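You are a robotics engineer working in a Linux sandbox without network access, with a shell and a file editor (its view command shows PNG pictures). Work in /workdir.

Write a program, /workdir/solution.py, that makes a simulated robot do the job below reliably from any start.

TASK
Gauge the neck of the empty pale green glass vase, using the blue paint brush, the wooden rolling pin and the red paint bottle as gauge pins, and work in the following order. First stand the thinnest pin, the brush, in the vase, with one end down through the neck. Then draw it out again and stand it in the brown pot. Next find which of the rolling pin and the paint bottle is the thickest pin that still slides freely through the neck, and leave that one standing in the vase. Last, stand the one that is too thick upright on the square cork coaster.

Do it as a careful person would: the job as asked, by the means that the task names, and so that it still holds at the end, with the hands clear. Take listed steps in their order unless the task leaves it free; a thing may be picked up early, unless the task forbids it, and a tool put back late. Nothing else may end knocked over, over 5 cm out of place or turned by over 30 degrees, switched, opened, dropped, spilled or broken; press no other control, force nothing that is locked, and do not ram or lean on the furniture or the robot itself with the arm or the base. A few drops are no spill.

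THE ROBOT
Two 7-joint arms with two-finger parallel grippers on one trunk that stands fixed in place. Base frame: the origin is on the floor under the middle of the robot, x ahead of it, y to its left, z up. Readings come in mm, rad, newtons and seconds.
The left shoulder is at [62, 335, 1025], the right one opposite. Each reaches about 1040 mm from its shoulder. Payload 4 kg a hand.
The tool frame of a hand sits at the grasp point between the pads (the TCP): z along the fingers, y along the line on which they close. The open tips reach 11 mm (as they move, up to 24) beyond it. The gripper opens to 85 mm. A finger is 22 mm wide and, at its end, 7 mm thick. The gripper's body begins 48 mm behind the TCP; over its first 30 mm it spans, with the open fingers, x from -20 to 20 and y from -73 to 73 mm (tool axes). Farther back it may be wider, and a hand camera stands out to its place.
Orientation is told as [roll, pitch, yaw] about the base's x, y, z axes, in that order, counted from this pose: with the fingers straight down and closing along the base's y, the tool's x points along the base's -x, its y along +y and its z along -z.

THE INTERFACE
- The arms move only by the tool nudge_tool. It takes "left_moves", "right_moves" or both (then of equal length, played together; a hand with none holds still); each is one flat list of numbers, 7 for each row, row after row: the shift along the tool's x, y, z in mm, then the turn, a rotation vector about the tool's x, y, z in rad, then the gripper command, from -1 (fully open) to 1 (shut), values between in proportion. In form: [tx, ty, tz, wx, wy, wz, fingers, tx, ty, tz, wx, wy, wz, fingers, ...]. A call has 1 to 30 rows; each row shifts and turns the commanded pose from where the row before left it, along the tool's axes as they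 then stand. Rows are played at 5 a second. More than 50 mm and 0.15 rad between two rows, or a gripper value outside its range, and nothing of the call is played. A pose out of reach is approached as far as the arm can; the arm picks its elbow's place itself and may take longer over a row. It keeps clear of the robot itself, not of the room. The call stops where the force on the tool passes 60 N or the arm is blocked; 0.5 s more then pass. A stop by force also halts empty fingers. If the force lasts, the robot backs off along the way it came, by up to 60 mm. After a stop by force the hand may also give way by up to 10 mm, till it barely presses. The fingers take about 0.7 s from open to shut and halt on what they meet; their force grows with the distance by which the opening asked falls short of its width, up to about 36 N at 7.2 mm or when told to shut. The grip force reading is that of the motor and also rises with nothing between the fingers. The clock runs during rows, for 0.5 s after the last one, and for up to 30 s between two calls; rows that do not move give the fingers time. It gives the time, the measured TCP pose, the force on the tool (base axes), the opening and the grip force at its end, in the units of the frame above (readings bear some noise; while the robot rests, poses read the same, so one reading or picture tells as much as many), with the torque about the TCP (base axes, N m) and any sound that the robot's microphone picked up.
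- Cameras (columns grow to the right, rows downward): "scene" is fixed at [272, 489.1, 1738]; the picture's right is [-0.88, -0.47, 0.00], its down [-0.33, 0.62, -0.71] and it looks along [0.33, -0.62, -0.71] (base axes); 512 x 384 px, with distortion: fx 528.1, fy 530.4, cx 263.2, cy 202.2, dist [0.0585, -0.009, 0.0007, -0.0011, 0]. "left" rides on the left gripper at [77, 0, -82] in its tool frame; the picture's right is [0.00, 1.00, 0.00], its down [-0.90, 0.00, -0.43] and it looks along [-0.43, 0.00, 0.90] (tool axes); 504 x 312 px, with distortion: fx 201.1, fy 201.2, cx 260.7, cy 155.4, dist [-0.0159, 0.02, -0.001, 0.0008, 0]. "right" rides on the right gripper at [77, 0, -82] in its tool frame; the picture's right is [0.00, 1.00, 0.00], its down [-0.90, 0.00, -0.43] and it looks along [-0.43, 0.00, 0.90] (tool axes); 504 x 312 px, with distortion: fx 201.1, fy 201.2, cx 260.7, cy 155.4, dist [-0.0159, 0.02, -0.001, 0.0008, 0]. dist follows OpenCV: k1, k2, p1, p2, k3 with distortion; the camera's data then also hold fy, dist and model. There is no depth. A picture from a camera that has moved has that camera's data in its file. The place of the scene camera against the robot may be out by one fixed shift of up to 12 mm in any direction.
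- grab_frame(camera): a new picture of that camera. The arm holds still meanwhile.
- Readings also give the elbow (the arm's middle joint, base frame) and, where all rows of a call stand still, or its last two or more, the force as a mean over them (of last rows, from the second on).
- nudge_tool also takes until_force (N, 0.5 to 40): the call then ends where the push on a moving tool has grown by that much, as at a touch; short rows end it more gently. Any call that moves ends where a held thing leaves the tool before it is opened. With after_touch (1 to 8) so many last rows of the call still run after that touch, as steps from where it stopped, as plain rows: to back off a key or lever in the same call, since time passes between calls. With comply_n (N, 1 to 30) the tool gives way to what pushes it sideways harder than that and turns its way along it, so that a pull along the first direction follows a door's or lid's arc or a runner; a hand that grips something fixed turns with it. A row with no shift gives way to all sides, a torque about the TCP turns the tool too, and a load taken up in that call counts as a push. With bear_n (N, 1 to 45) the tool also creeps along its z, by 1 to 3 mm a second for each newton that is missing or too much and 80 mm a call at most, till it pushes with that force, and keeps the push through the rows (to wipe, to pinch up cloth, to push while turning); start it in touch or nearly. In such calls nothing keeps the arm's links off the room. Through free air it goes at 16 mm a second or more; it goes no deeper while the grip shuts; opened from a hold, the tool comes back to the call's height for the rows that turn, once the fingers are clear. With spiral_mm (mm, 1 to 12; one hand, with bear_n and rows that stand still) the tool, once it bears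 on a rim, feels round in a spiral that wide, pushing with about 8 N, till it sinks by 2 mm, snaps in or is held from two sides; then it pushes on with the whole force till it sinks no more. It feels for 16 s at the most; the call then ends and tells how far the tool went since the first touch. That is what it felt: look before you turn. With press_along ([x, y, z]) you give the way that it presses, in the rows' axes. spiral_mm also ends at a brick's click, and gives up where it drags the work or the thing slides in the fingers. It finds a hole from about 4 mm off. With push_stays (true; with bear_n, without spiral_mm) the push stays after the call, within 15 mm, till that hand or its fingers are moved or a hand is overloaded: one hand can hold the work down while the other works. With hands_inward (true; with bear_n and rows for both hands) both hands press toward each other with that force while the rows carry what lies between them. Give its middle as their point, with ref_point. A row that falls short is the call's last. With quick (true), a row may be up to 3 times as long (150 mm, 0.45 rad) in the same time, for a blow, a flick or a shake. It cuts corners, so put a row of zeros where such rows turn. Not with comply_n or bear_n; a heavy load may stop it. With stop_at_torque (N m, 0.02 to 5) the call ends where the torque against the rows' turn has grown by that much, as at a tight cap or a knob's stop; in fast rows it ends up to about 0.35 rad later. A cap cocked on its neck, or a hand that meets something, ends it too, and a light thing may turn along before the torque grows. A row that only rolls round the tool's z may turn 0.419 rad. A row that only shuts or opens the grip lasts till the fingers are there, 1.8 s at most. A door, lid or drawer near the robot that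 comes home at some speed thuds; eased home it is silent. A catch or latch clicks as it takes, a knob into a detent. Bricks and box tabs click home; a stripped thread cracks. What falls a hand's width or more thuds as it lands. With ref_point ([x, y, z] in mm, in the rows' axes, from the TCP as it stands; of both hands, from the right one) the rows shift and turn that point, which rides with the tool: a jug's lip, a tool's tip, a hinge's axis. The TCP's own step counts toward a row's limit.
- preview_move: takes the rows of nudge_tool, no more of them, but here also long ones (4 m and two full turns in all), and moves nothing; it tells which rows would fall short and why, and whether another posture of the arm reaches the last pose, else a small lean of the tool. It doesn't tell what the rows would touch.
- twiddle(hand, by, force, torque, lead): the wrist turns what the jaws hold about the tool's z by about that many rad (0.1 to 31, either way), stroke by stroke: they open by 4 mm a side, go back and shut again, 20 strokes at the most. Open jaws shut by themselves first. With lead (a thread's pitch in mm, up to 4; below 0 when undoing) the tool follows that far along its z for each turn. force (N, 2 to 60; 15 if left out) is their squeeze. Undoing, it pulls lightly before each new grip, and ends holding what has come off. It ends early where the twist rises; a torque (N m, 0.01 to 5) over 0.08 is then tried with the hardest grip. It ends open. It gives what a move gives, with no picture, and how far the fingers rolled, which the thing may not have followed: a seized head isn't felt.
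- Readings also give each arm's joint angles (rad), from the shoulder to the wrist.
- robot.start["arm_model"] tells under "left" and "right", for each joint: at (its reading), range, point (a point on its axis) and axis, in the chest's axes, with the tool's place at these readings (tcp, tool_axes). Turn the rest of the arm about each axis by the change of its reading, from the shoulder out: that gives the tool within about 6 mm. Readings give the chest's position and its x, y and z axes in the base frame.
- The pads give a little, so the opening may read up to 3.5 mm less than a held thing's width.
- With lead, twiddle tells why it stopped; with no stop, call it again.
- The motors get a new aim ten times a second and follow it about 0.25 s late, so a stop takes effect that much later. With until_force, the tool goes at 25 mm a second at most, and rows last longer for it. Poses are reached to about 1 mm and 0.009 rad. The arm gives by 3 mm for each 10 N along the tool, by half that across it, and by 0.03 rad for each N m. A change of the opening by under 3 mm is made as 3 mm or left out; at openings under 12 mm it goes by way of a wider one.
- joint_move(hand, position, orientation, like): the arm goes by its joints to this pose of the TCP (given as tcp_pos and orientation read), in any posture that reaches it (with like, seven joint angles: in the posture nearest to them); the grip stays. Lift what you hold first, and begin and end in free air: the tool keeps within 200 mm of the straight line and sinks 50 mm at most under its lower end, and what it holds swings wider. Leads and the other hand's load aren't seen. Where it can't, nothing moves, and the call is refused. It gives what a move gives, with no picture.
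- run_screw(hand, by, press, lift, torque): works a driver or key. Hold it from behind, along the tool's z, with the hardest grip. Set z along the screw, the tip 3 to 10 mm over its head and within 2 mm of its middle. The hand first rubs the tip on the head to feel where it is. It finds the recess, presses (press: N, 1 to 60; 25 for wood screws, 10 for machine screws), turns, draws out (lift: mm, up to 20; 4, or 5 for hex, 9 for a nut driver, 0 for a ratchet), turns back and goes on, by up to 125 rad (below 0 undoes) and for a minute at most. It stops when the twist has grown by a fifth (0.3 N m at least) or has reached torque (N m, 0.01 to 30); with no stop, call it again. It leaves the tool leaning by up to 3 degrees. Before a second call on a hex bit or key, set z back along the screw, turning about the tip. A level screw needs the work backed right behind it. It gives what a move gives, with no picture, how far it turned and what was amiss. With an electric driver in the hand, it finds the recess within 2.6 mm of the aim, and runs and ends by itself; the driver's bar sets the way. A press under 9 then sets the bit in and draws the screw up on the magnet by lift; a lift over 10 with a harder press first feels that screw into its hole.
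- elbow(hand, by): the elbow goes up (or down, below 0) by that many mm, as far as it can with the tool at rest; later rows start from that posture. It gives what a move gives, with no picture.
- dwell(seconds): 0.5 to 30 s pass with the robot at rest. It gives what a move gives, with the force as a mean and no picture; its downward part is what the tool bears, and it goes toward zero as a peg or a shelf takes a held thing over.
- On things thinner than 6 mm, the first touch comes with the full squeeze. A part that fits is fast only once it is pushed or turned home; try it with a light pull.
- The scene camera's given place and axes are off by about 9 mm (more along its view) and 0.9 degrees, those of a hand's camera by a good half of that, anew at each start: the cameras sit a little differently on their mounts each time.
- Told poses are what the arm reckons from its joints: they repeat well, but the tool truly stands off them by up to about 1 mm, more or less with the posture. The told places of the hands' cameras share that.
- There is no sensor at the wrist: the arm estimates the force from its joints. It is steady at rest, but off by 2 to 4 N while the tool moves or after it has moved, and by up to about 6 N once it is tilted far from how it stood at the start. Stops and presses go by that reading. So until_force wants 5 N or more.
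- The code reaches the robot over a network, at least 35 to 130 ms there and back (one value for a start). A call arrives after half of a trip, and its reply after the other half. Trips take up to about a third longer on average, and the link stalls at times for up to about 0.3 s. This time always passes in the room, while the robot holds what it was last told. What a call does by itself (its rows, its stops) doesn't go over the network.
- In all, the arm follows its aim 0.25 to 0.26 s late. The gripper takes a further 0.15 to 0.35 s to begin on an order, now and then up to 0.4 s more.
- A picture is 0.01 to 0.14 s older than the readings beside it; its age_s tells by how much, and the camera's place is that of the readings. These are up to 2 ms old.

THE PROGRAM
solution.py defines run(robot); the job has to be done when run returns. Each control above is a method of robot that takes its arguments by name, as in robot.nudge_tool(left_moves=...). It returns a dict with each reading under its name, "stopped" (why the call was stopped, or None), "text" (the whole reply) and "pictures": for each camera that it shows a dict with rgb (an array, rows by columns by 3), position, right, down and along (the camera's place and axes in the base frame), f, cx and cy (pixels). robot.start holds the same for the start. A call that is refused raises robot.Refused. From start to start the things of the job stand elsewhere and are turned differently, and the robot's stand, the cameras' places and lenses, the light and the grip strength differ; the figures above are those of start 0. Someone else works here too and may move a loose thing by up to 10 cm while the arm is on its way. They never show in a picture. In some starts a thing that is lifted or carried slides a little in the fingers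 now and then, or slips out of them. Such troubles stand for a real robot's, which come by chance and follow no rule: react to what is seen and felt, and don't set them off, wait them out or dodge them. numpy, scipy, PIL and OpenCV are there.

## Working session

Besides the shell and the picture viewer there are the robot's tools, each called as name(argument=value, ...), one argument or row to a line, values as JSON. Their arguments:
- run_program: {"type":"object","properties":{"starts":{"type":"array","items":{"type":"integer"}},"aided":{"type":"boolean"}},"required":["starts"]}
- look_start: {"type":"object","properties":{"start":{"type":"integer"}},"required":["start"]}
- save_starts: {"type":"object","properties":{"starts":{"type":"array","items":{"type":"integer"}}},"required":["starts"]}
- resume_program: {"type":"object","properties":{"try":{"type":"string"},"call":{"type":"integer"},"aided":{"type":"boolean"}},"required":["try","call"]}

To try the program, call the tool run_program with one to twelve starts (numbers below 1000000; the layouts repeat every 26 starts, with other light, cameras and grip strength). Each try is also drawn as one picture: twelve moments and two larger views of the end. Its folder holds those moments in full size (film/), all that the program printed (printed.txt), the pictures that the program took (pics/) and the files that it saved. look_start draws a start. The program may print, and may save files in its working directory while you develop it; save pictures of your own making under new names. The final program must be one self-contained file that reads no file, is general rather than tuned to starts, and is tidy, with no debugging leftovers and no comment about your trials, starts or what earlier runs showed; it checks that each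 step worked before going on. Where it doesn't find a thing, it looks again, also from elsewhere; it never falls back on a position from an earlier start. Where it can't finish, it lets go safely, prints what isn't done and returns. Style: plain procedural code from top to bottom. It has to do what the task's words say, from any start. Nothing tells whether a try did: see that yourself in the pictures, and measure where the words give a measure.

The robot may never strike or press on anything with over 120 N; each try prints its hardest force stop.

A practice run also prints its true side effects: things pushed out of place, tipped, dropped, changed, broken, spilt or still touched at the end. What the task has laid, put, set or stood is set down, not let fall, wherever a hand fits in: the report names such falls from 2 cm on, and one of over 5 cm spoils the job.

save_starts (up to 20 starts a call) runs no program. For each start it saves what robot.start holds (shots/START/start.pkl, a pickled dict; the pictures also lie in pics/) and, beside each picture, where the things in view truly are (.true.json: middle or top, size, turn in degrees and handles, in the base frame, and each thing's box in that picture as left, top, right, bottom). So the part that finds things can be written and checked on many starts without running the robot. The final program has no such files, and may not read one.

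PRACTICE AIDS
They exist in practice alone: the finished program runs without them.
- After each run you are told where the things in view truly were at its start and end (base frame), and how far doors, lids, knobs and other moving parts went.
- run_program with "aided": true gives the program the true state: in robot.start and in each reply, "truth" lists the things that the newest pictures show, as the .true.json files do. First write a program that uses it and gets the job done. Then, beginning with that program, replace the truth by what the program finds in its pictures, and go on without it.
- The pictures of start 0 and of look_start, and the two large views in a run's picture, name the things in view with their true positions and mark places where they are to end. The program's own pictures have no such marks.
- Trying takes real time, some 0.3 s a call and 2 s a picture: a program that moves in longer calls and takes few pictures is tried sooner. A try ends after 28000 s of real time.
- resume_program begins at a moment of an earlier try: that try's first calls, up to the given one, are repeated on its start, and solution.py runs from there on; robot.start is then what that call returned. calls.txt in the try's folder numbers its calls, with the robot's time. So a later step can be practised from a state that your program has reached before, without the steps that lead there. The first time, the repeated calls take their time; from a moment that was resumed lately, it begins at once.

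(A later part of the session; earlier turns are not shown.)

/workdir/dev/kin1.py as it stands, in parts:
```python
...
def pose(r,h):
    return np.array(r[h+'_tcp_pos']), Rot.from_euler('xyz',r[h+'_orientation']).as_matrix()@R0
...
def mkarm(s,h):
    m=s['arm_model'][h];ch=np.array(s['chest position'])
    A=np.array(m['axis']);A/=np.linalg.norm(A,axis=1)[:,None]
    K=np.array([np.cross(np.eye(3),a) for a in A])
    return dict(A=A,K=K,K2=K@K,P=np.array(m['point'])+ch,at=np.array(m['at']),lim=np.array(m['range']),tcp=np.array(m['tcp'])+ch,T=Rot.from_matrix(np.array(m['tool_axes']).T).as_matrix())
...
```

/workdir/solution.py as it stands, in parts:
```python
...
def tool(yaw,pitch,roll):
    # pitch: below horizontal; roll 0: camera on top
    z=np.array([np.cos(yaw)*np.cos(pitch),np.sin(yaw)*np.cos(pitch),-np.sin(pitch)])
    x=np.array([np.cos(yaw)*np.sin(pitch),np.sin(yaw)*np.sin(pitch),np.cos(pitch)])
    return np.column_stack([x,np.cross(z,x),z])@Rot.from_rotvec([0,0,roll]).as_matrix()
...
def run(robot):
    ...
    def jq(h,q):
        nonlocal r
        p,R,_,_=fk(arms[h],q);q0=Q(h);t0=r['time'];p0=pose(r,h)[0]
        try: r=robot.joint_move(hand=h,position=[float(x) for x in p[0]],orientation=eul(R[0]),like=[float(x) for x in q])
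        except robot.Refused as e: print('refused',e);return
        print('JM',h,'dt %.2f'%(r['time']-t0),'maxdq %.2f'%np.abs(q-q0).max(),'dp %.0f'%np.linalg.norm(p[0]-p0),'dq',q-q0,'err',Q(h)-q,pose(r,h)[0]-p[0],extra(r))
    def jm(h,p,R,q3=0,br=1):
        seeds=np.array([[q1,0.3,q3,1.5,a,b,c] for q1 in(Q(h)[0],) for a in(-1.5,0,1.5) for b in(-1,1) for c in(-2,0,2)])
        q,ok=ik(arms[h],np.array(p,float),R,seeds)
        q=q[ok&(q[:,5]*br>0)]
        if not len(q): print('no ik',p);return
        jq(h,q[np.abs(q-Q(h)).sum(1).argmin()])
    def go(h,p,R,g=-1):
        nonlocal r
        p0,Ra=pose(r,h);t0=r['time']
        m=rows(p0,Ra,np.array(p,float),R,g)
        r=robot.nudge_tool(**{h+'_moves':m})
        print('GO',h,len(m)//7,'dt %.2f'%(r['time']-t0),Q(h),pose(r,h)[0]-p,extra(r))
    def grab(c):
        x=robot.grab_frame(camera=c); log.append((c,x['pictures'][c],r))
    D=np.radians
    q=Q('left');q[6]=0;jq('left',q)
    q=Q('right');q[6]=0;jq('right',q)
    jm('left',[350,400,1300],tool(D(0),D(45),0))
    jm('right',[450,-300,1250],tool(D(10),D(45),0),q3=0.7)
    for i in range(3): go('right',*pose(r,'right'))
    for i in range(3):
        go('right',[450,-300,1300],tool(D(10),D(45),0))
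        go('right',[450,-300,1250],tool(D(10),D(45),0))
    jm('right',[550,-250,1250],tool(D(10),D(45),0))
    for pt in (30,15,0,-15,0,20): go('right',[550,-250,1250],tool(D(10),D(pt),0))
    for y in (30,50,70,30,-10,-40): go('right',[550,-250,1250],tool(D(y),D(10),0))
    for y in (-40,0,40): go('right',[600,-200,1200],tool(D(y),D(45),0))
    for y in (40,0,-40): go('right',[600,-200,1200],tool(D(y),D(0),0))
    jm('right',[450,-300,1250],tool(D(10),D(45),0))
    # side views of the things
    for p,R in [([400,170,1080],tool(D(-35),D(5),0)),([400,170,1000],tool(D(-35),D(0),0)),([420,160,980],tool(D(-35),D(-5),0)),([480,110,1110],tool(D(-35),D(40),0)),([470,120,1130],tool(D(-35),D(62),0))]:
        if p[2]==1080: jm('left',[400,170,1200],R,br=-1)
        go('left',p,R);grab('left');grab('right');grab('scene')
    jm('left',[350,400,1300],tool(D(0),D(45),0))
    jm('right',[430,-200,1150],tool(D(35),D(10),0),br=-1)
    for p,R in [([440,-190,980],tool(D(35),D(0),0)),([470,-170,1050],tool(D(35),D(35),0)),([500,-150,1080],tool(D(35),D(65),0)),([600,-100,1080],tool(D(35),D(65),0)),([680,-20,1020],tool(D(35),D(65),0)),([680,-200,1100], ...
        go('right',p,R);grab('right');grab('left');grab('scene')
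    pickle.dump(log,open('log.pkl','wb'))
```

View /workdir/dev/v.png

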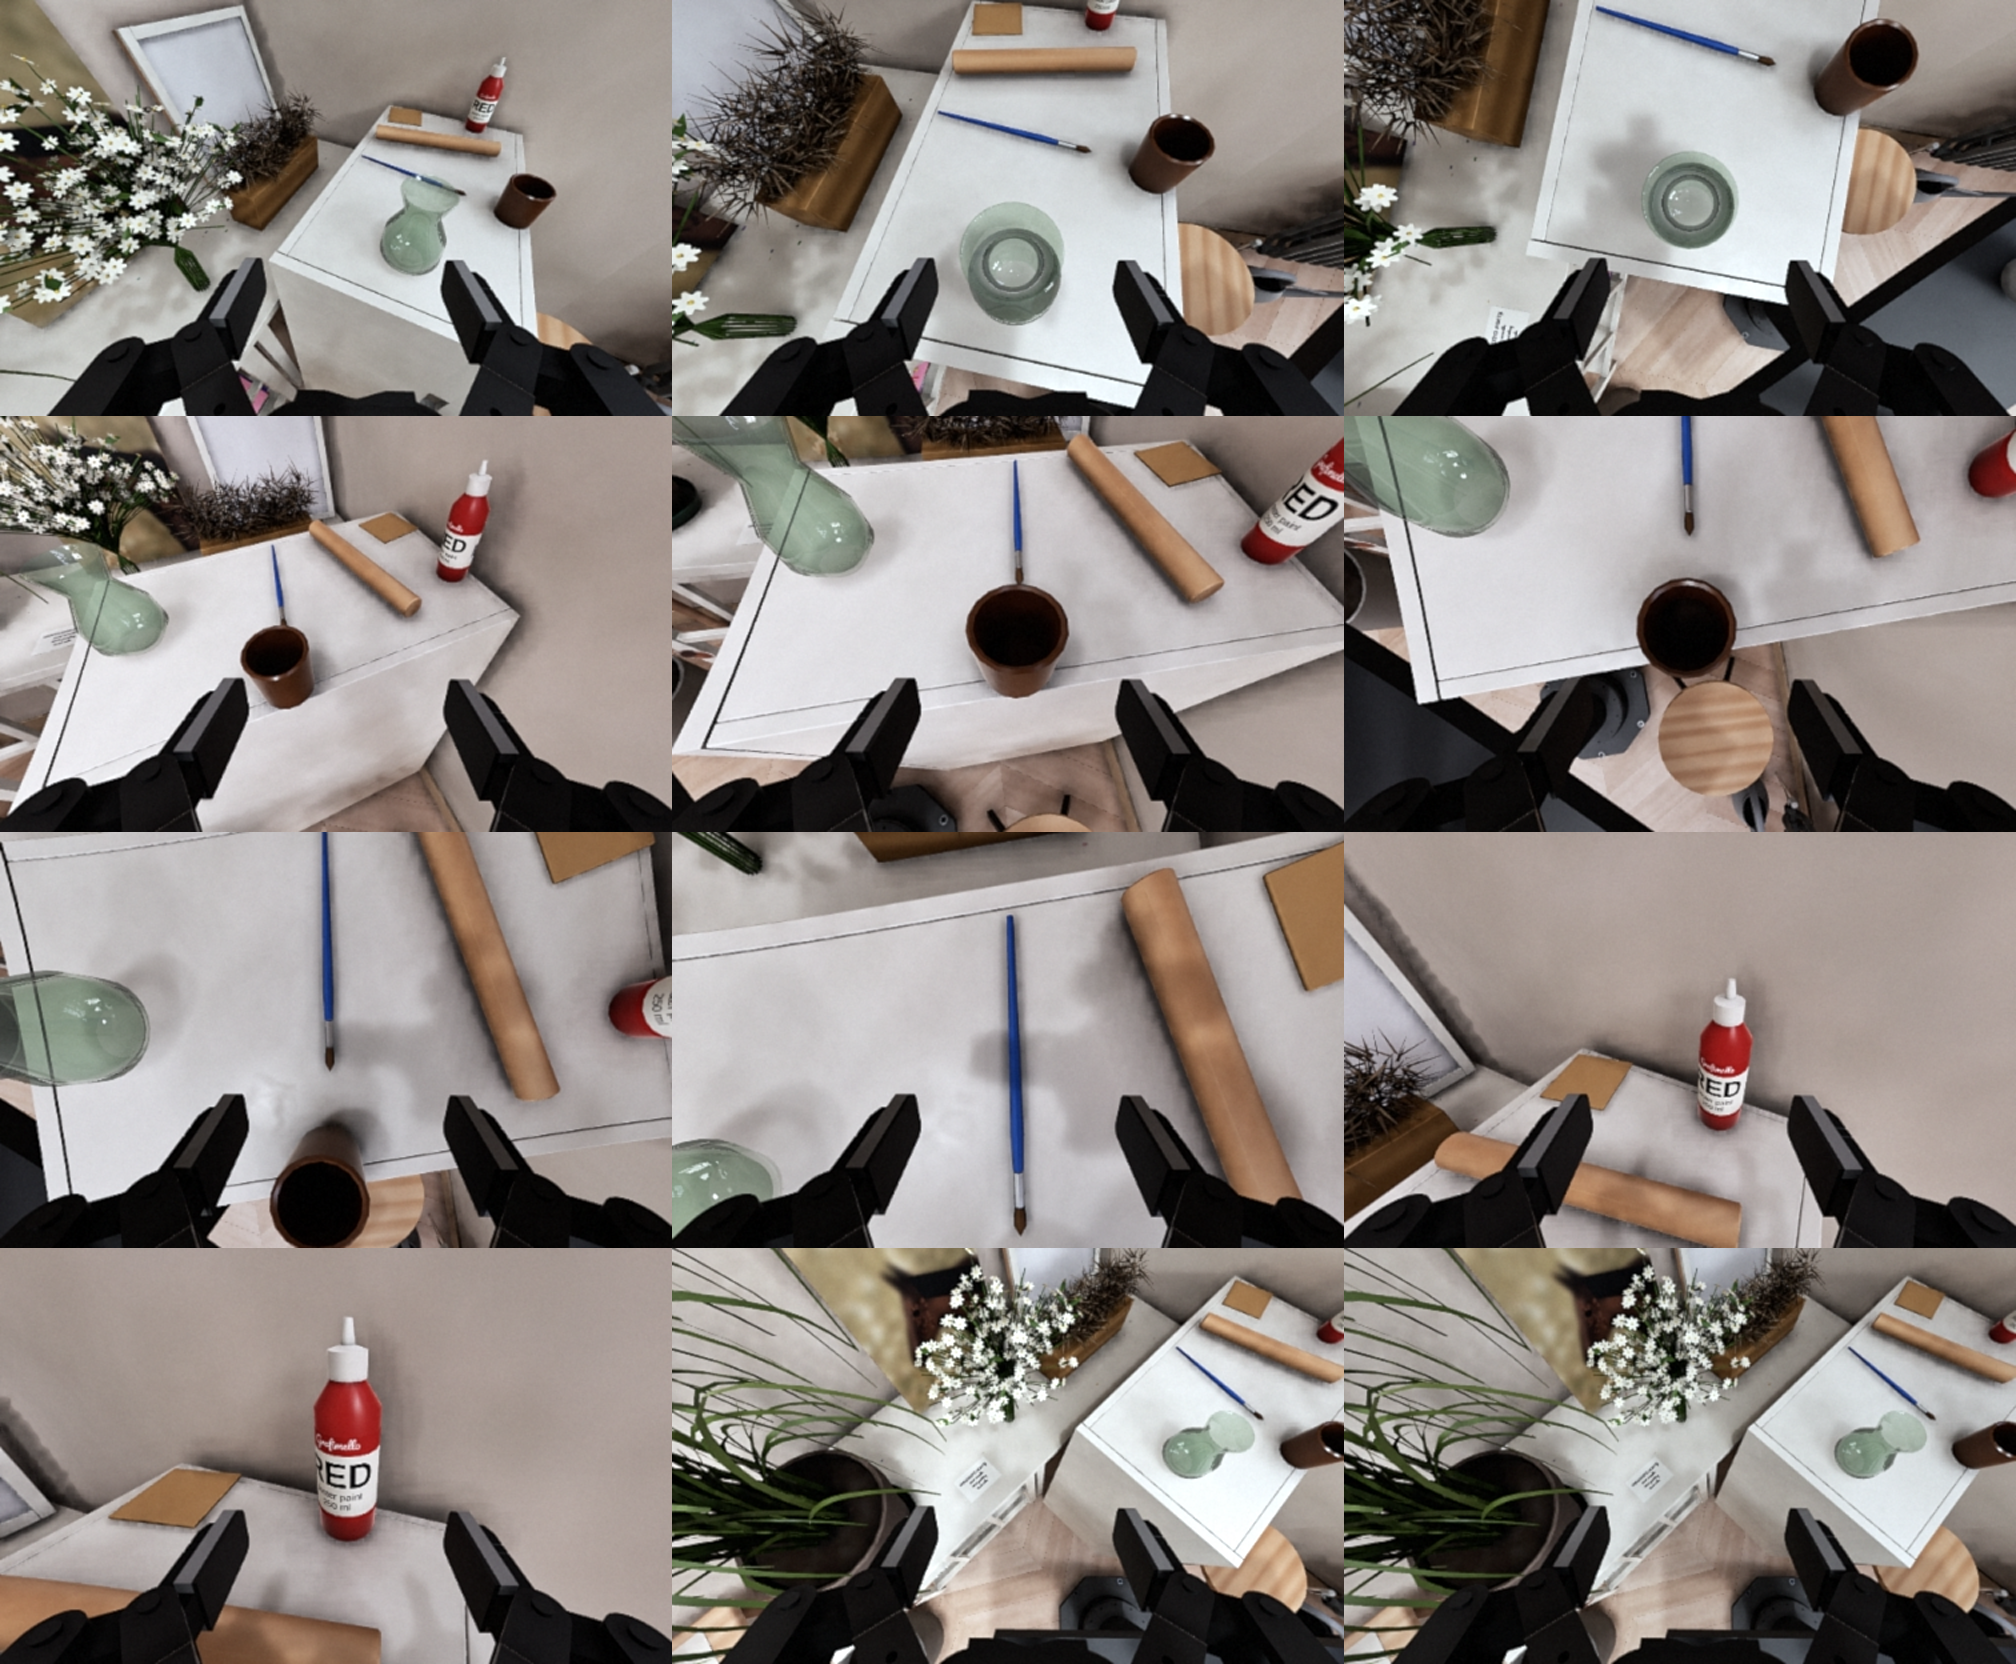

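```bash
cd /workdir && python3 - <<'E'
import re
src=open('solution.py').read()
i=src.index("    q=Q('left');q[6]=0")
open('dev/exp_head.py','w').write(src[:i])
open('solution.py','w').write(src[:i]+'''
    q=Q('left');q[6]=0;jq('left',q)
    q=Q('right');q[6]=0;jq('right',q)
    jm('left',[350,400,1300],tool(D(0),D(45),0))
    jm('right',[500,-150,1250],tool(D(40),D(45),0))
    for p,R in [([540,0,1150],tool(D(55),D(45),0)),([560,60,1100],tool(D(55),D(35),0)),([575,100,1050],tool(D(55),D(10),0)),([585,115,1000],tool(D(55),D(0),0)),([600,130,1000],tool(D(55),D(-2),0)),([610,130,1130],tool(D(55),D(40),0)),([640,160,1150],tool(D(55),D(55),0))]:
        go('right',p,R);grab('right');grab('left');grab('scene')
    go('right',[520,0,1250],tool(D(55),D(30),0))
    jm('right',[520,-50,1300],tool(D(0),D(20),0))
    jm('left',[400,180,1330],tool(D(-80),D(0),0))
    for g in (-1,0,0.8):
        go('right',[520,-50,1300],tool(D(0),D(0),0),g);go('right',[520,-50,1300],tool(D(0),D(0),0),g);grab('left');grab('right')
    for g in (0.8,0,-1):
        go('right',[520,-50,1300],tool(D(0),D(0),D(90)),g);go('right',[520,-50,1300],tool(D(0),D(0),D(90)),g);grab('left');grab('right')
    pickle.dump(log,open('log.pkl','wb'))
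''')
E
```

```text
(no output)
```

run_program(
  starts=[12],
  aided=true,
)

```text
start 12: the program ran to its end; ended at 75 s after 59 calls; force stops 0; side effects: none; picture: runs/005_start12/film.png
truly, at the start (base frame, mm): paint brush middle [653.0, -22.0, 934.0], turned 47.0 degrees; daisy vase top [667.0, 213.0, 935.0], turned 7.0 degrees; pinch pot top [527.0, 79.0, 935.0], turned 155.0 degrees; rolling pin middle [742.0, -35.0, 947.0], turned 45.0 degrees; paint bottle middle [767.0, -230.0, 1016.0], turned -180.0 degrees; cork coaster middle [858.0, -105.0, 932.0], turned 39.0 degrees; glazed pot middle [527.0, 79.0, 965.0], turned 155.0 degrees; daisy vase middle [667.0, 213.0, 998.0], turned 7.0 degrees
truly, at the end (base frame, mm): paint brush middle [653.0, -22.0, 934.0], turned 47.0 degrees; daisy vase top [667.0, 213.0, 935.0], turned 7.0 degrees; rolling pin middle [742.0, -35.0, 947.0], turned 45.0 degrees; paint bottle middle [767.0, -230.0, 1016.0], turned -180.0 degrees; cork coaster middle [858.0, -105.0, 932.0], turned 39.0 degrees; glazed pot middle [546.0, 102.0, 965.0], turned 156.0 degrees; daisy vase middle [667.0, 213.0, 998.0], turned 7.0 degrees
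8 -1.5] []
JM right dt 9.10 maxdq 2.61 dp 72 dq [ 0.528  0.008 -0.157 -0.019  2.143  0.318 -2.611] err [-0.148  0.004 -0.154 -0.002  0.009  0.002 -0.003] [ 0.2 -0.5 -0.5] []
solution.py:62: UserWarning: Gimbal lock detected. Setting third angle to zero since it is not possible to uniquely determine all angles.
  jq(h,q[np.abs(q-Q(h)).sum(1).argmin()])
JM left dt 4.30 maxdq 1.24 dp 228 dq [ 0.275  0.545 -0.005  0.218 -0.921  0.496  1.242] err [ 0.001 -0.     0.     0.001 -0.002 -0.002  0.002] [-0.1 -0.5  0.1] []
GO right 3 dt 1.30 [ 0.918  0.096 -0.171  1.948  1.819  1.15  -2.094] [-0.2  0.6  0.7] []
GO right 1 dt 0.80 [ 0.918  0.098 -0.171  1.951  1.82   1.152 -2.096] [-0.1 -0.5 -0.7] []
GO right 1 dt 1.80 [ 0.918  0.096 -0.173  1.946  1.817  1.152 -2.091] [-0.2  0.2  0.8] []
GO right 1 dt 0.80 [ 0.918  0.098 -0.173  1.948  1.819  1.154 -2.094] [-0.1  0.3  0. ] []
GO right 1 dt 1.50 [ 0.913  0.093 -0.169  1.955  1.827  1.14  -2.101] [ 0.7 -0.3 -0.4] []
GO right 1 dt 0.80 [ 0.918  0.098 -0.173  1.95   1.819  1.154 -2.096] [-0.3  0.  -0.4] []
GO right 12 dt 5.70 [ 0.052  0.819 -1.834  1.925  2.318  2.051 -3.056] [ 1.9 -0.2  1.1] ['right hand out of reach, approached as far as the arm can: row 12 (row 12: joint 6, 7 at its end (1 is at the shoulder); short by 1.0 mm and 0.122 rad)']
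GO right 2 dt 1.00 [ 0.054  0.817 -1.834  1.923  2.32   2.051 -3.061] [ 1.6 -0.1  2.4] ['right hand out of reach, approached as far as the arm can: row 1 (row 1: joint 6, 7 at its end (1 is at the shoulder); short by 2.0 mm and 0.07 rad)']
GO right 2 dt 1.50 [ 0.052  0.819 -1.836  1.922  2.325  2.049 -3.067] [ 2.5 -0.2  3. ] ['right hand out of reach, approached as far as the arm can: row 1 (row 1: joint 6, 7 at its end (1 is at the shoulder); short by 2.0 mm and 0.07 rad)']
GO right 1 dt 0.80 [ 0.044  0.822 -1.85   1.92   2.32   2.04  -3.067] [3.5 0.4 3.6] ['right hand out of reach, approached as far as the arm can: row 1 (row 1: joint 6, 7 at its end (1 is at the shoulder); short by 5.0 mm and 0.14 rad)']
GO right 1 dt 1.60 [ 0.047  0.831 -1.857  1.92   2.332  2.053 -3.065] [ 3.1 -0.4  3.7] ['right hand out of reach, approached as far as the arm can: row 1 (row 1: joint 6, 7 at its end (1 is at the shoulder); short by 6.0 mm and 0.122 rad)']
GO right 1 dt 0.90 [ 0.047  0.831 -1.857  1.918  2.332  2.049 -3.063] [ 3.9 -0.1  4.3] ['right hand out of reach, approached as far as the arm can: row 1 (row 1: joint 6, 7 at its end (1 is at the shoulder); short by 6.0 mm and 0.122 rad)']
```

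```bash
cd /workdir && cat runs/005_start12/printed.txt | head -14; python3 - <<'E'
import cv2,numpy as np,pickle
log=pickle.load(open('runs/005_start12/log.pkl','rb'))
print([(i,l[0]) for i,l in enumerate(log)])
def m(idx,f):
    ims=[cv2.resize(log[i][1]['rgb'][:,:,::-1],(1008,624),interpolation=cv2.INTER_CUBIC) for i in idx]
    cv2.imwrite(f,np.vstack([np.hstack(ims[i:i+2]) for i in range(0,len(ims),2)]))
m([6,9,12,15,21,27],'dev/v.png')
E
```

```text
JM left dt 8.10 maxdq 2.55 dp 0 dq [ 0.    0.    0.    0.    0.    0.   -2.55] err [ 0.     0.    -0.001 -0.001  0.002  0.    -0.002] [ 0.101 -0.095  0.226] []
JM right dt 8.30 maxdq 2.61 dp 0 dq [ 0.     0.     0.     0.     0.     0.    -2.609] err [ 0.031  0.     0.045 -0.004 -0.013  0.003  0.01 ] [ 0.258 -0.064 -0.111] []
JM left dt 4.10 maxdq 1.35 dp 295 dq [-1.354 -0.565  0.033  0.294 -0.543 -0.311  0.738] err [ 0.015  0.003  0.002 -0.003  0.009 -0.003 -0.015] [ 0.2 -0.6  0.3] []
JM right dt 2.80 maxdq 0.67 dp 135 dq [ 0.017 -0.346  0.414  0.281 -0.561 -0.611  0.67 ] err [ 0.002 -0.002  0.002  0.002  0.003 -0.001 -0.005] [-0.  -0.5 -0.7] []
GO right 5 dt 2.40 [ 0.281  0.192 -0.145  1.6   -0.545  0.724  0.845] [-0.4  0.1  0.8] []
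GO right 3 dt 2.30 [ 0.18   0.325 -0.391  1.763 -0.948  0.314  1.267] [-0.2  1.2  0.4] []
GO right 4 dt 3.60 [-0.29   1.391 -1.625  2.023 -0.4   -0.784  1.7  ] [-0.7  0.5 -0.5] []
GO right 2 dt 1.40 [-0.26   1.665 -1.627  2.014 -0.072 -0.794  1.733] [-1.2 -3.4 17.2] []
GO right 1 dt 1.20 [-0.225  1.698 -1.62   1.953  0.044 -0.766  1.716] [-3.7 -3.8 22.4] []
GO right 6 dt 3.40 [ 0.545  0.501  0.012  1.436 -0.848  0.499  1.023] [  7.4   0.9 -37.9] []
GO right 3 dt 1.80 [ 0.723  0.74   0.318  0.625 -0.468  1.243  0.442] [ 0.6  0.1 -1. ] []
GO right 6 dt 3.00 [ 0.496  0.028  0.157  1.679 -0.906  0.698  1.11 ] [-0.7  0.8 -1.5] []
JM right dt 9.10 maxdq 2.61 dp 72 dq [ 0.528  0.008 -0.157 -0.019  2.143  0.318 -2.611] err [-0.148  0.004 -0.154 -0.002  0.009  0.002 -0.003] [ 0.2 -0.5 -0.5] []
solution.py:62: UserWarning: Gimbal lock detected. Setting third angle to zero since it is not possible to uniquely determine all angles.
[(0, 'right'), (1, 'left'), (2, 'scene'), (3, 'right'), (4, 'left'), (5, 'scene'), (6, 'right'), (7, 'left'), (8, 'scene'), (9, 'right'), (10, 'left'), (11, 'scene'), (12, 'right'), (13, 'left'), (14, 'scene'), (15, 'right'), (16, 'left'), (17, 'scene'), (18, 'right'), (19, 'left'), (20, 'scene'), (21, 'left'), (22, 'right'), (23, 'left'), (24, 'right'), (25, 'left'), (26, 'right'), (27, 'left'), (28, 'right'), (29, 'left'), (30, 'right'), (31, 'left'), (32, 'right')]
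```

View /workdir/dev/v.png

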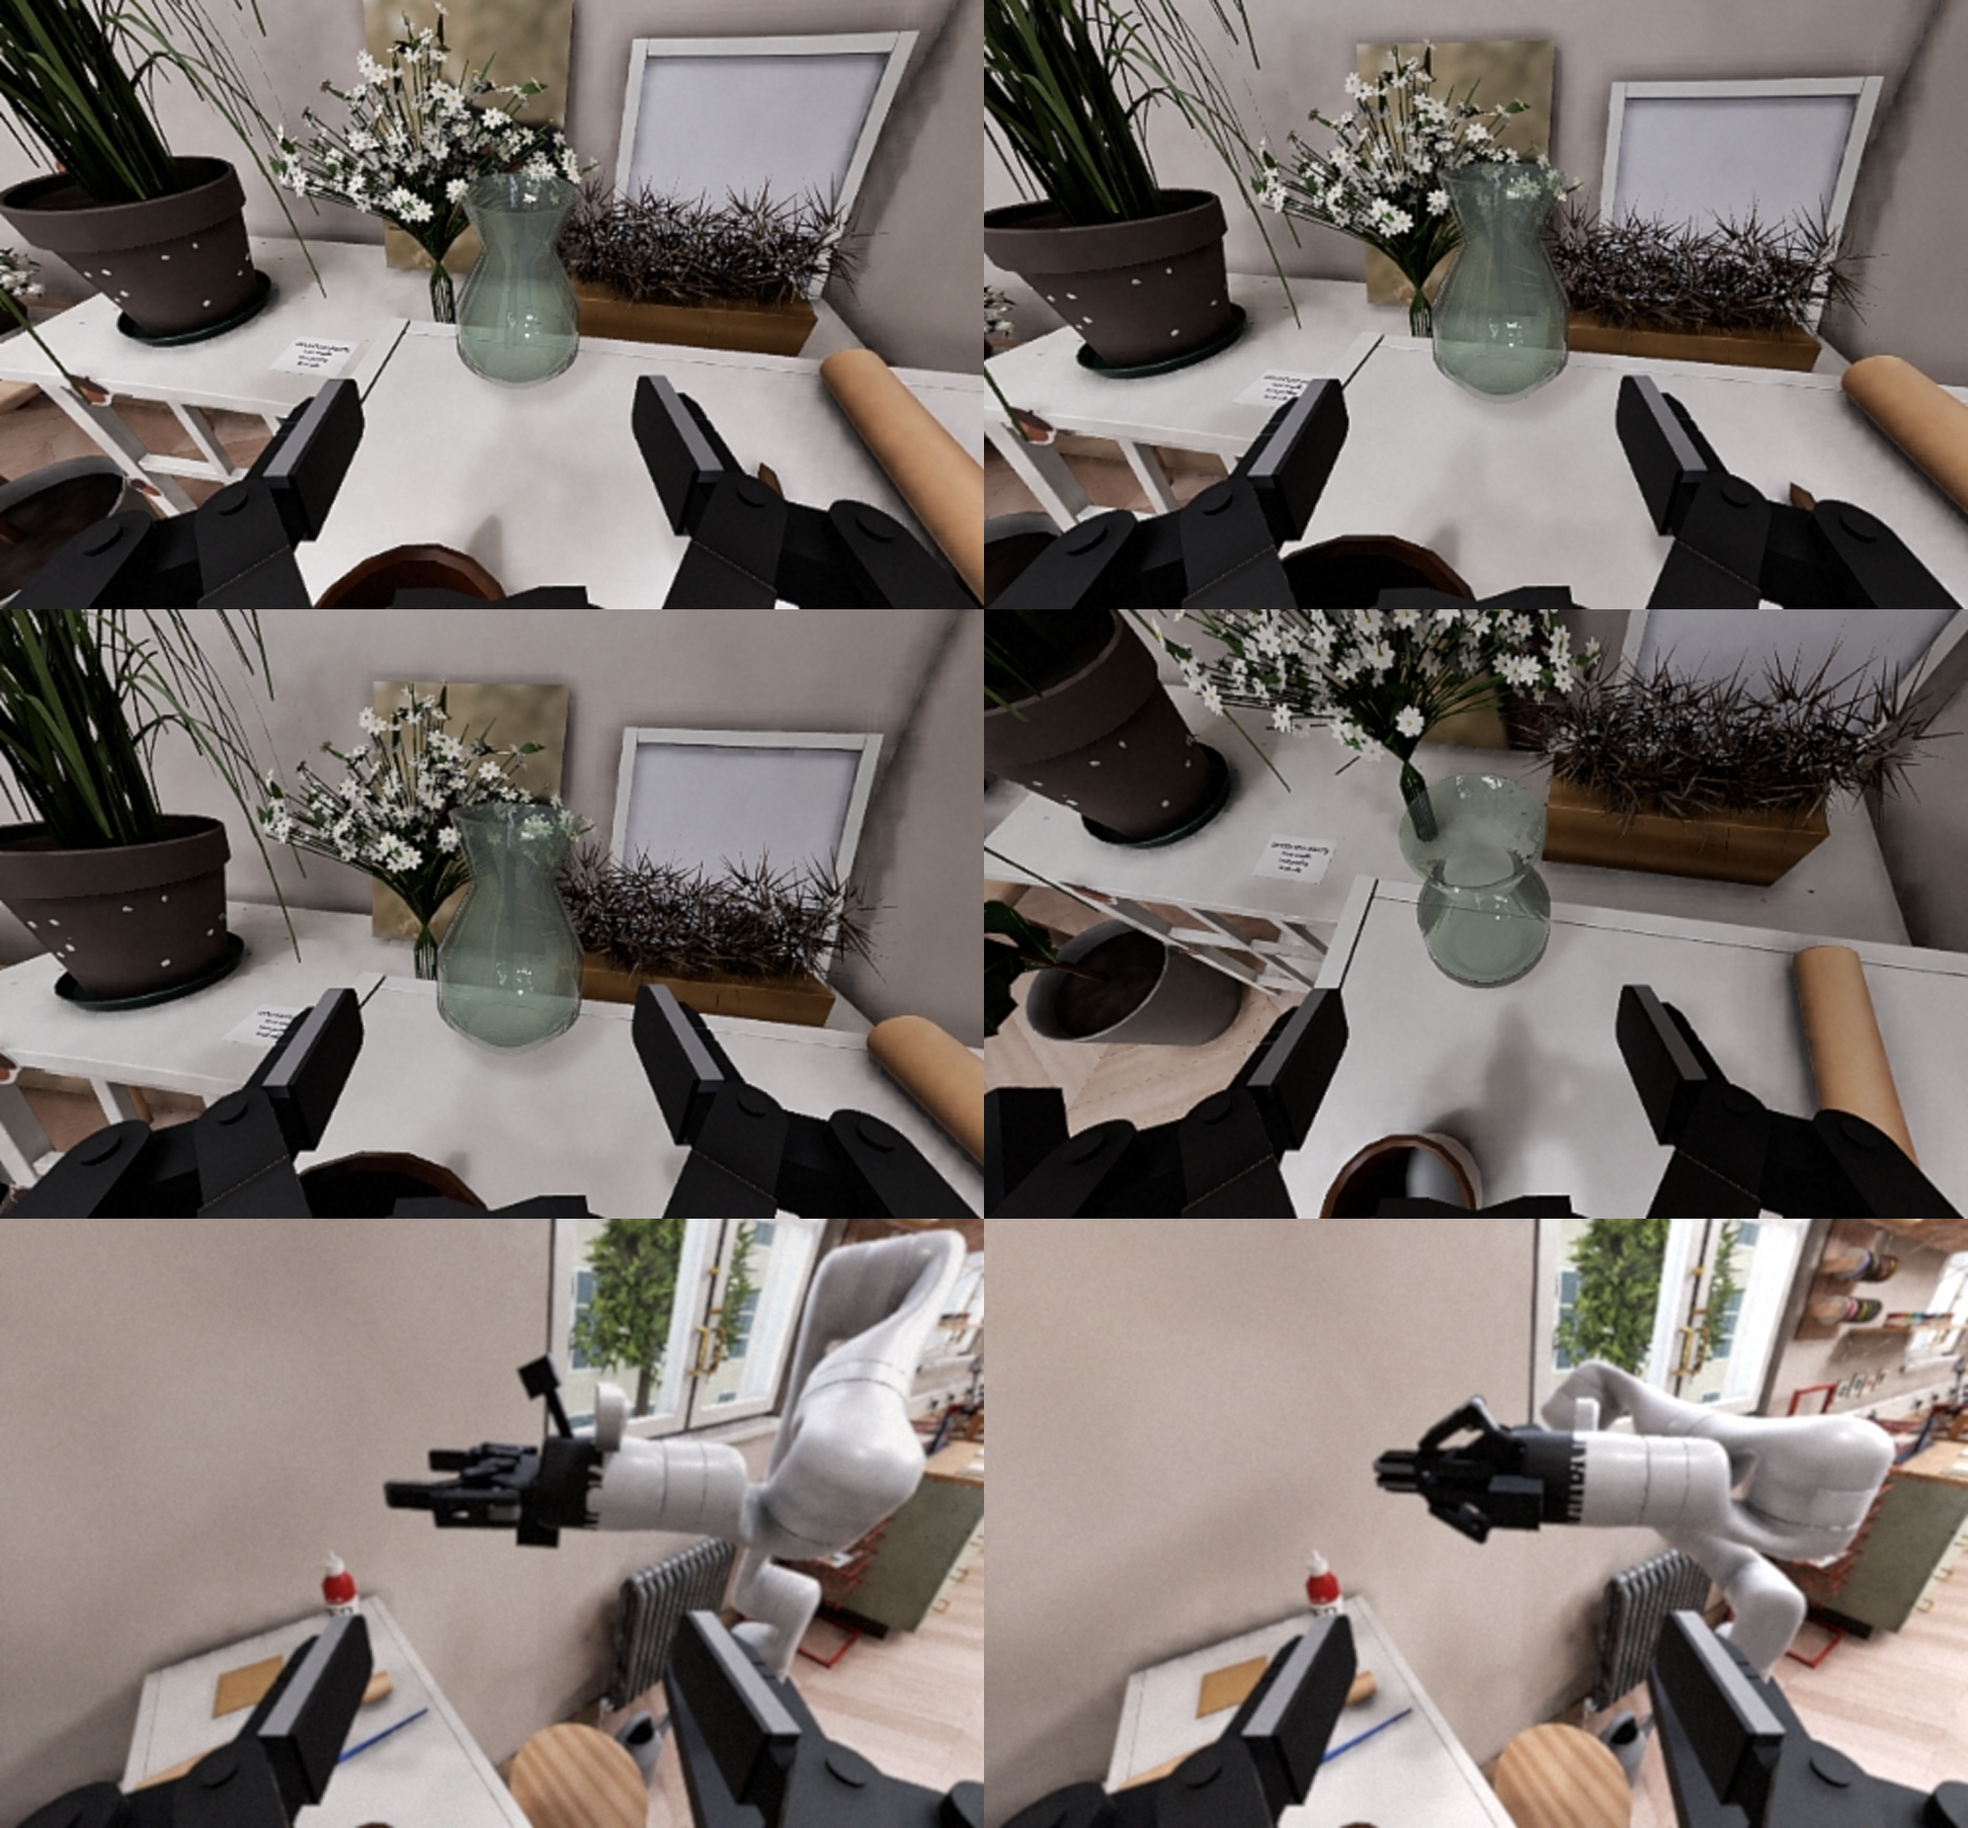

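```bash
cd /workdir && python3 - <<'E'
import cv2,numpy as np,pickle,sys
sys.path.insert(0,'dev')
from kin1 import *
log=pickle.load(open('runs/005_start12/log.pkl','rb'))
def proj(c,X):
    d=np.atleast_2d(X)-c['position'];R=np.array([c['right'],c['down'],c['along']])
    K=np.array([[c['f'],0,c['cx']],[0,c['fy'],c['cy']],[0,0,1]])
    return cv2.projectPoints(d@R.T,np.zeros(3),np.zeros(3),K,c['dist'])[0][:,0]
out=[]
S=6
for i,ax in [(21,0),(25,0),(27,1),(31,1)]:
    _,c,r=log[i];p,R=pose(r,'right')
    im=cv2.resize(c['rgb'][:,:,::-1],None,fx=S,fy=S,interpolation=cv2.INTER_CUBIC)
    im=np.clip(255*(im/255.)**0.6,0,255).astype(np.uint8)
    f=lambda u,z: tuple(((proj(c,p+R[:,ax]*u+R[:,2]*z)[0]+0.5)*S-0.5).astype(int))
    for z in range(-360,41,20):
        cv2.line(im,f(-100,z),f(120,z),(0,255,0) if z%100 else (0,0,255),1)
        if z%40==0: cv2.putText(im,str(z),f(-105,z),0,0.5,(255,0,0),2)
    for u in range(-100,121,20):
        cv2.line(im,f(u,-360),f(u,40),(0,255,0) if u else (0,0,255),1); cv2.putText(im,str(u),f(u,65),0,0.5,(255,0,0),2)
    out.append(im[40*S:200*S,170*S:495*S])
cv2.imwrite('dev/v.png',np.vstack(out[:2]));cv2.imwrite('dev/v2.png',np.vstack(out[2:]))
E
```

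```text
(no output)
```

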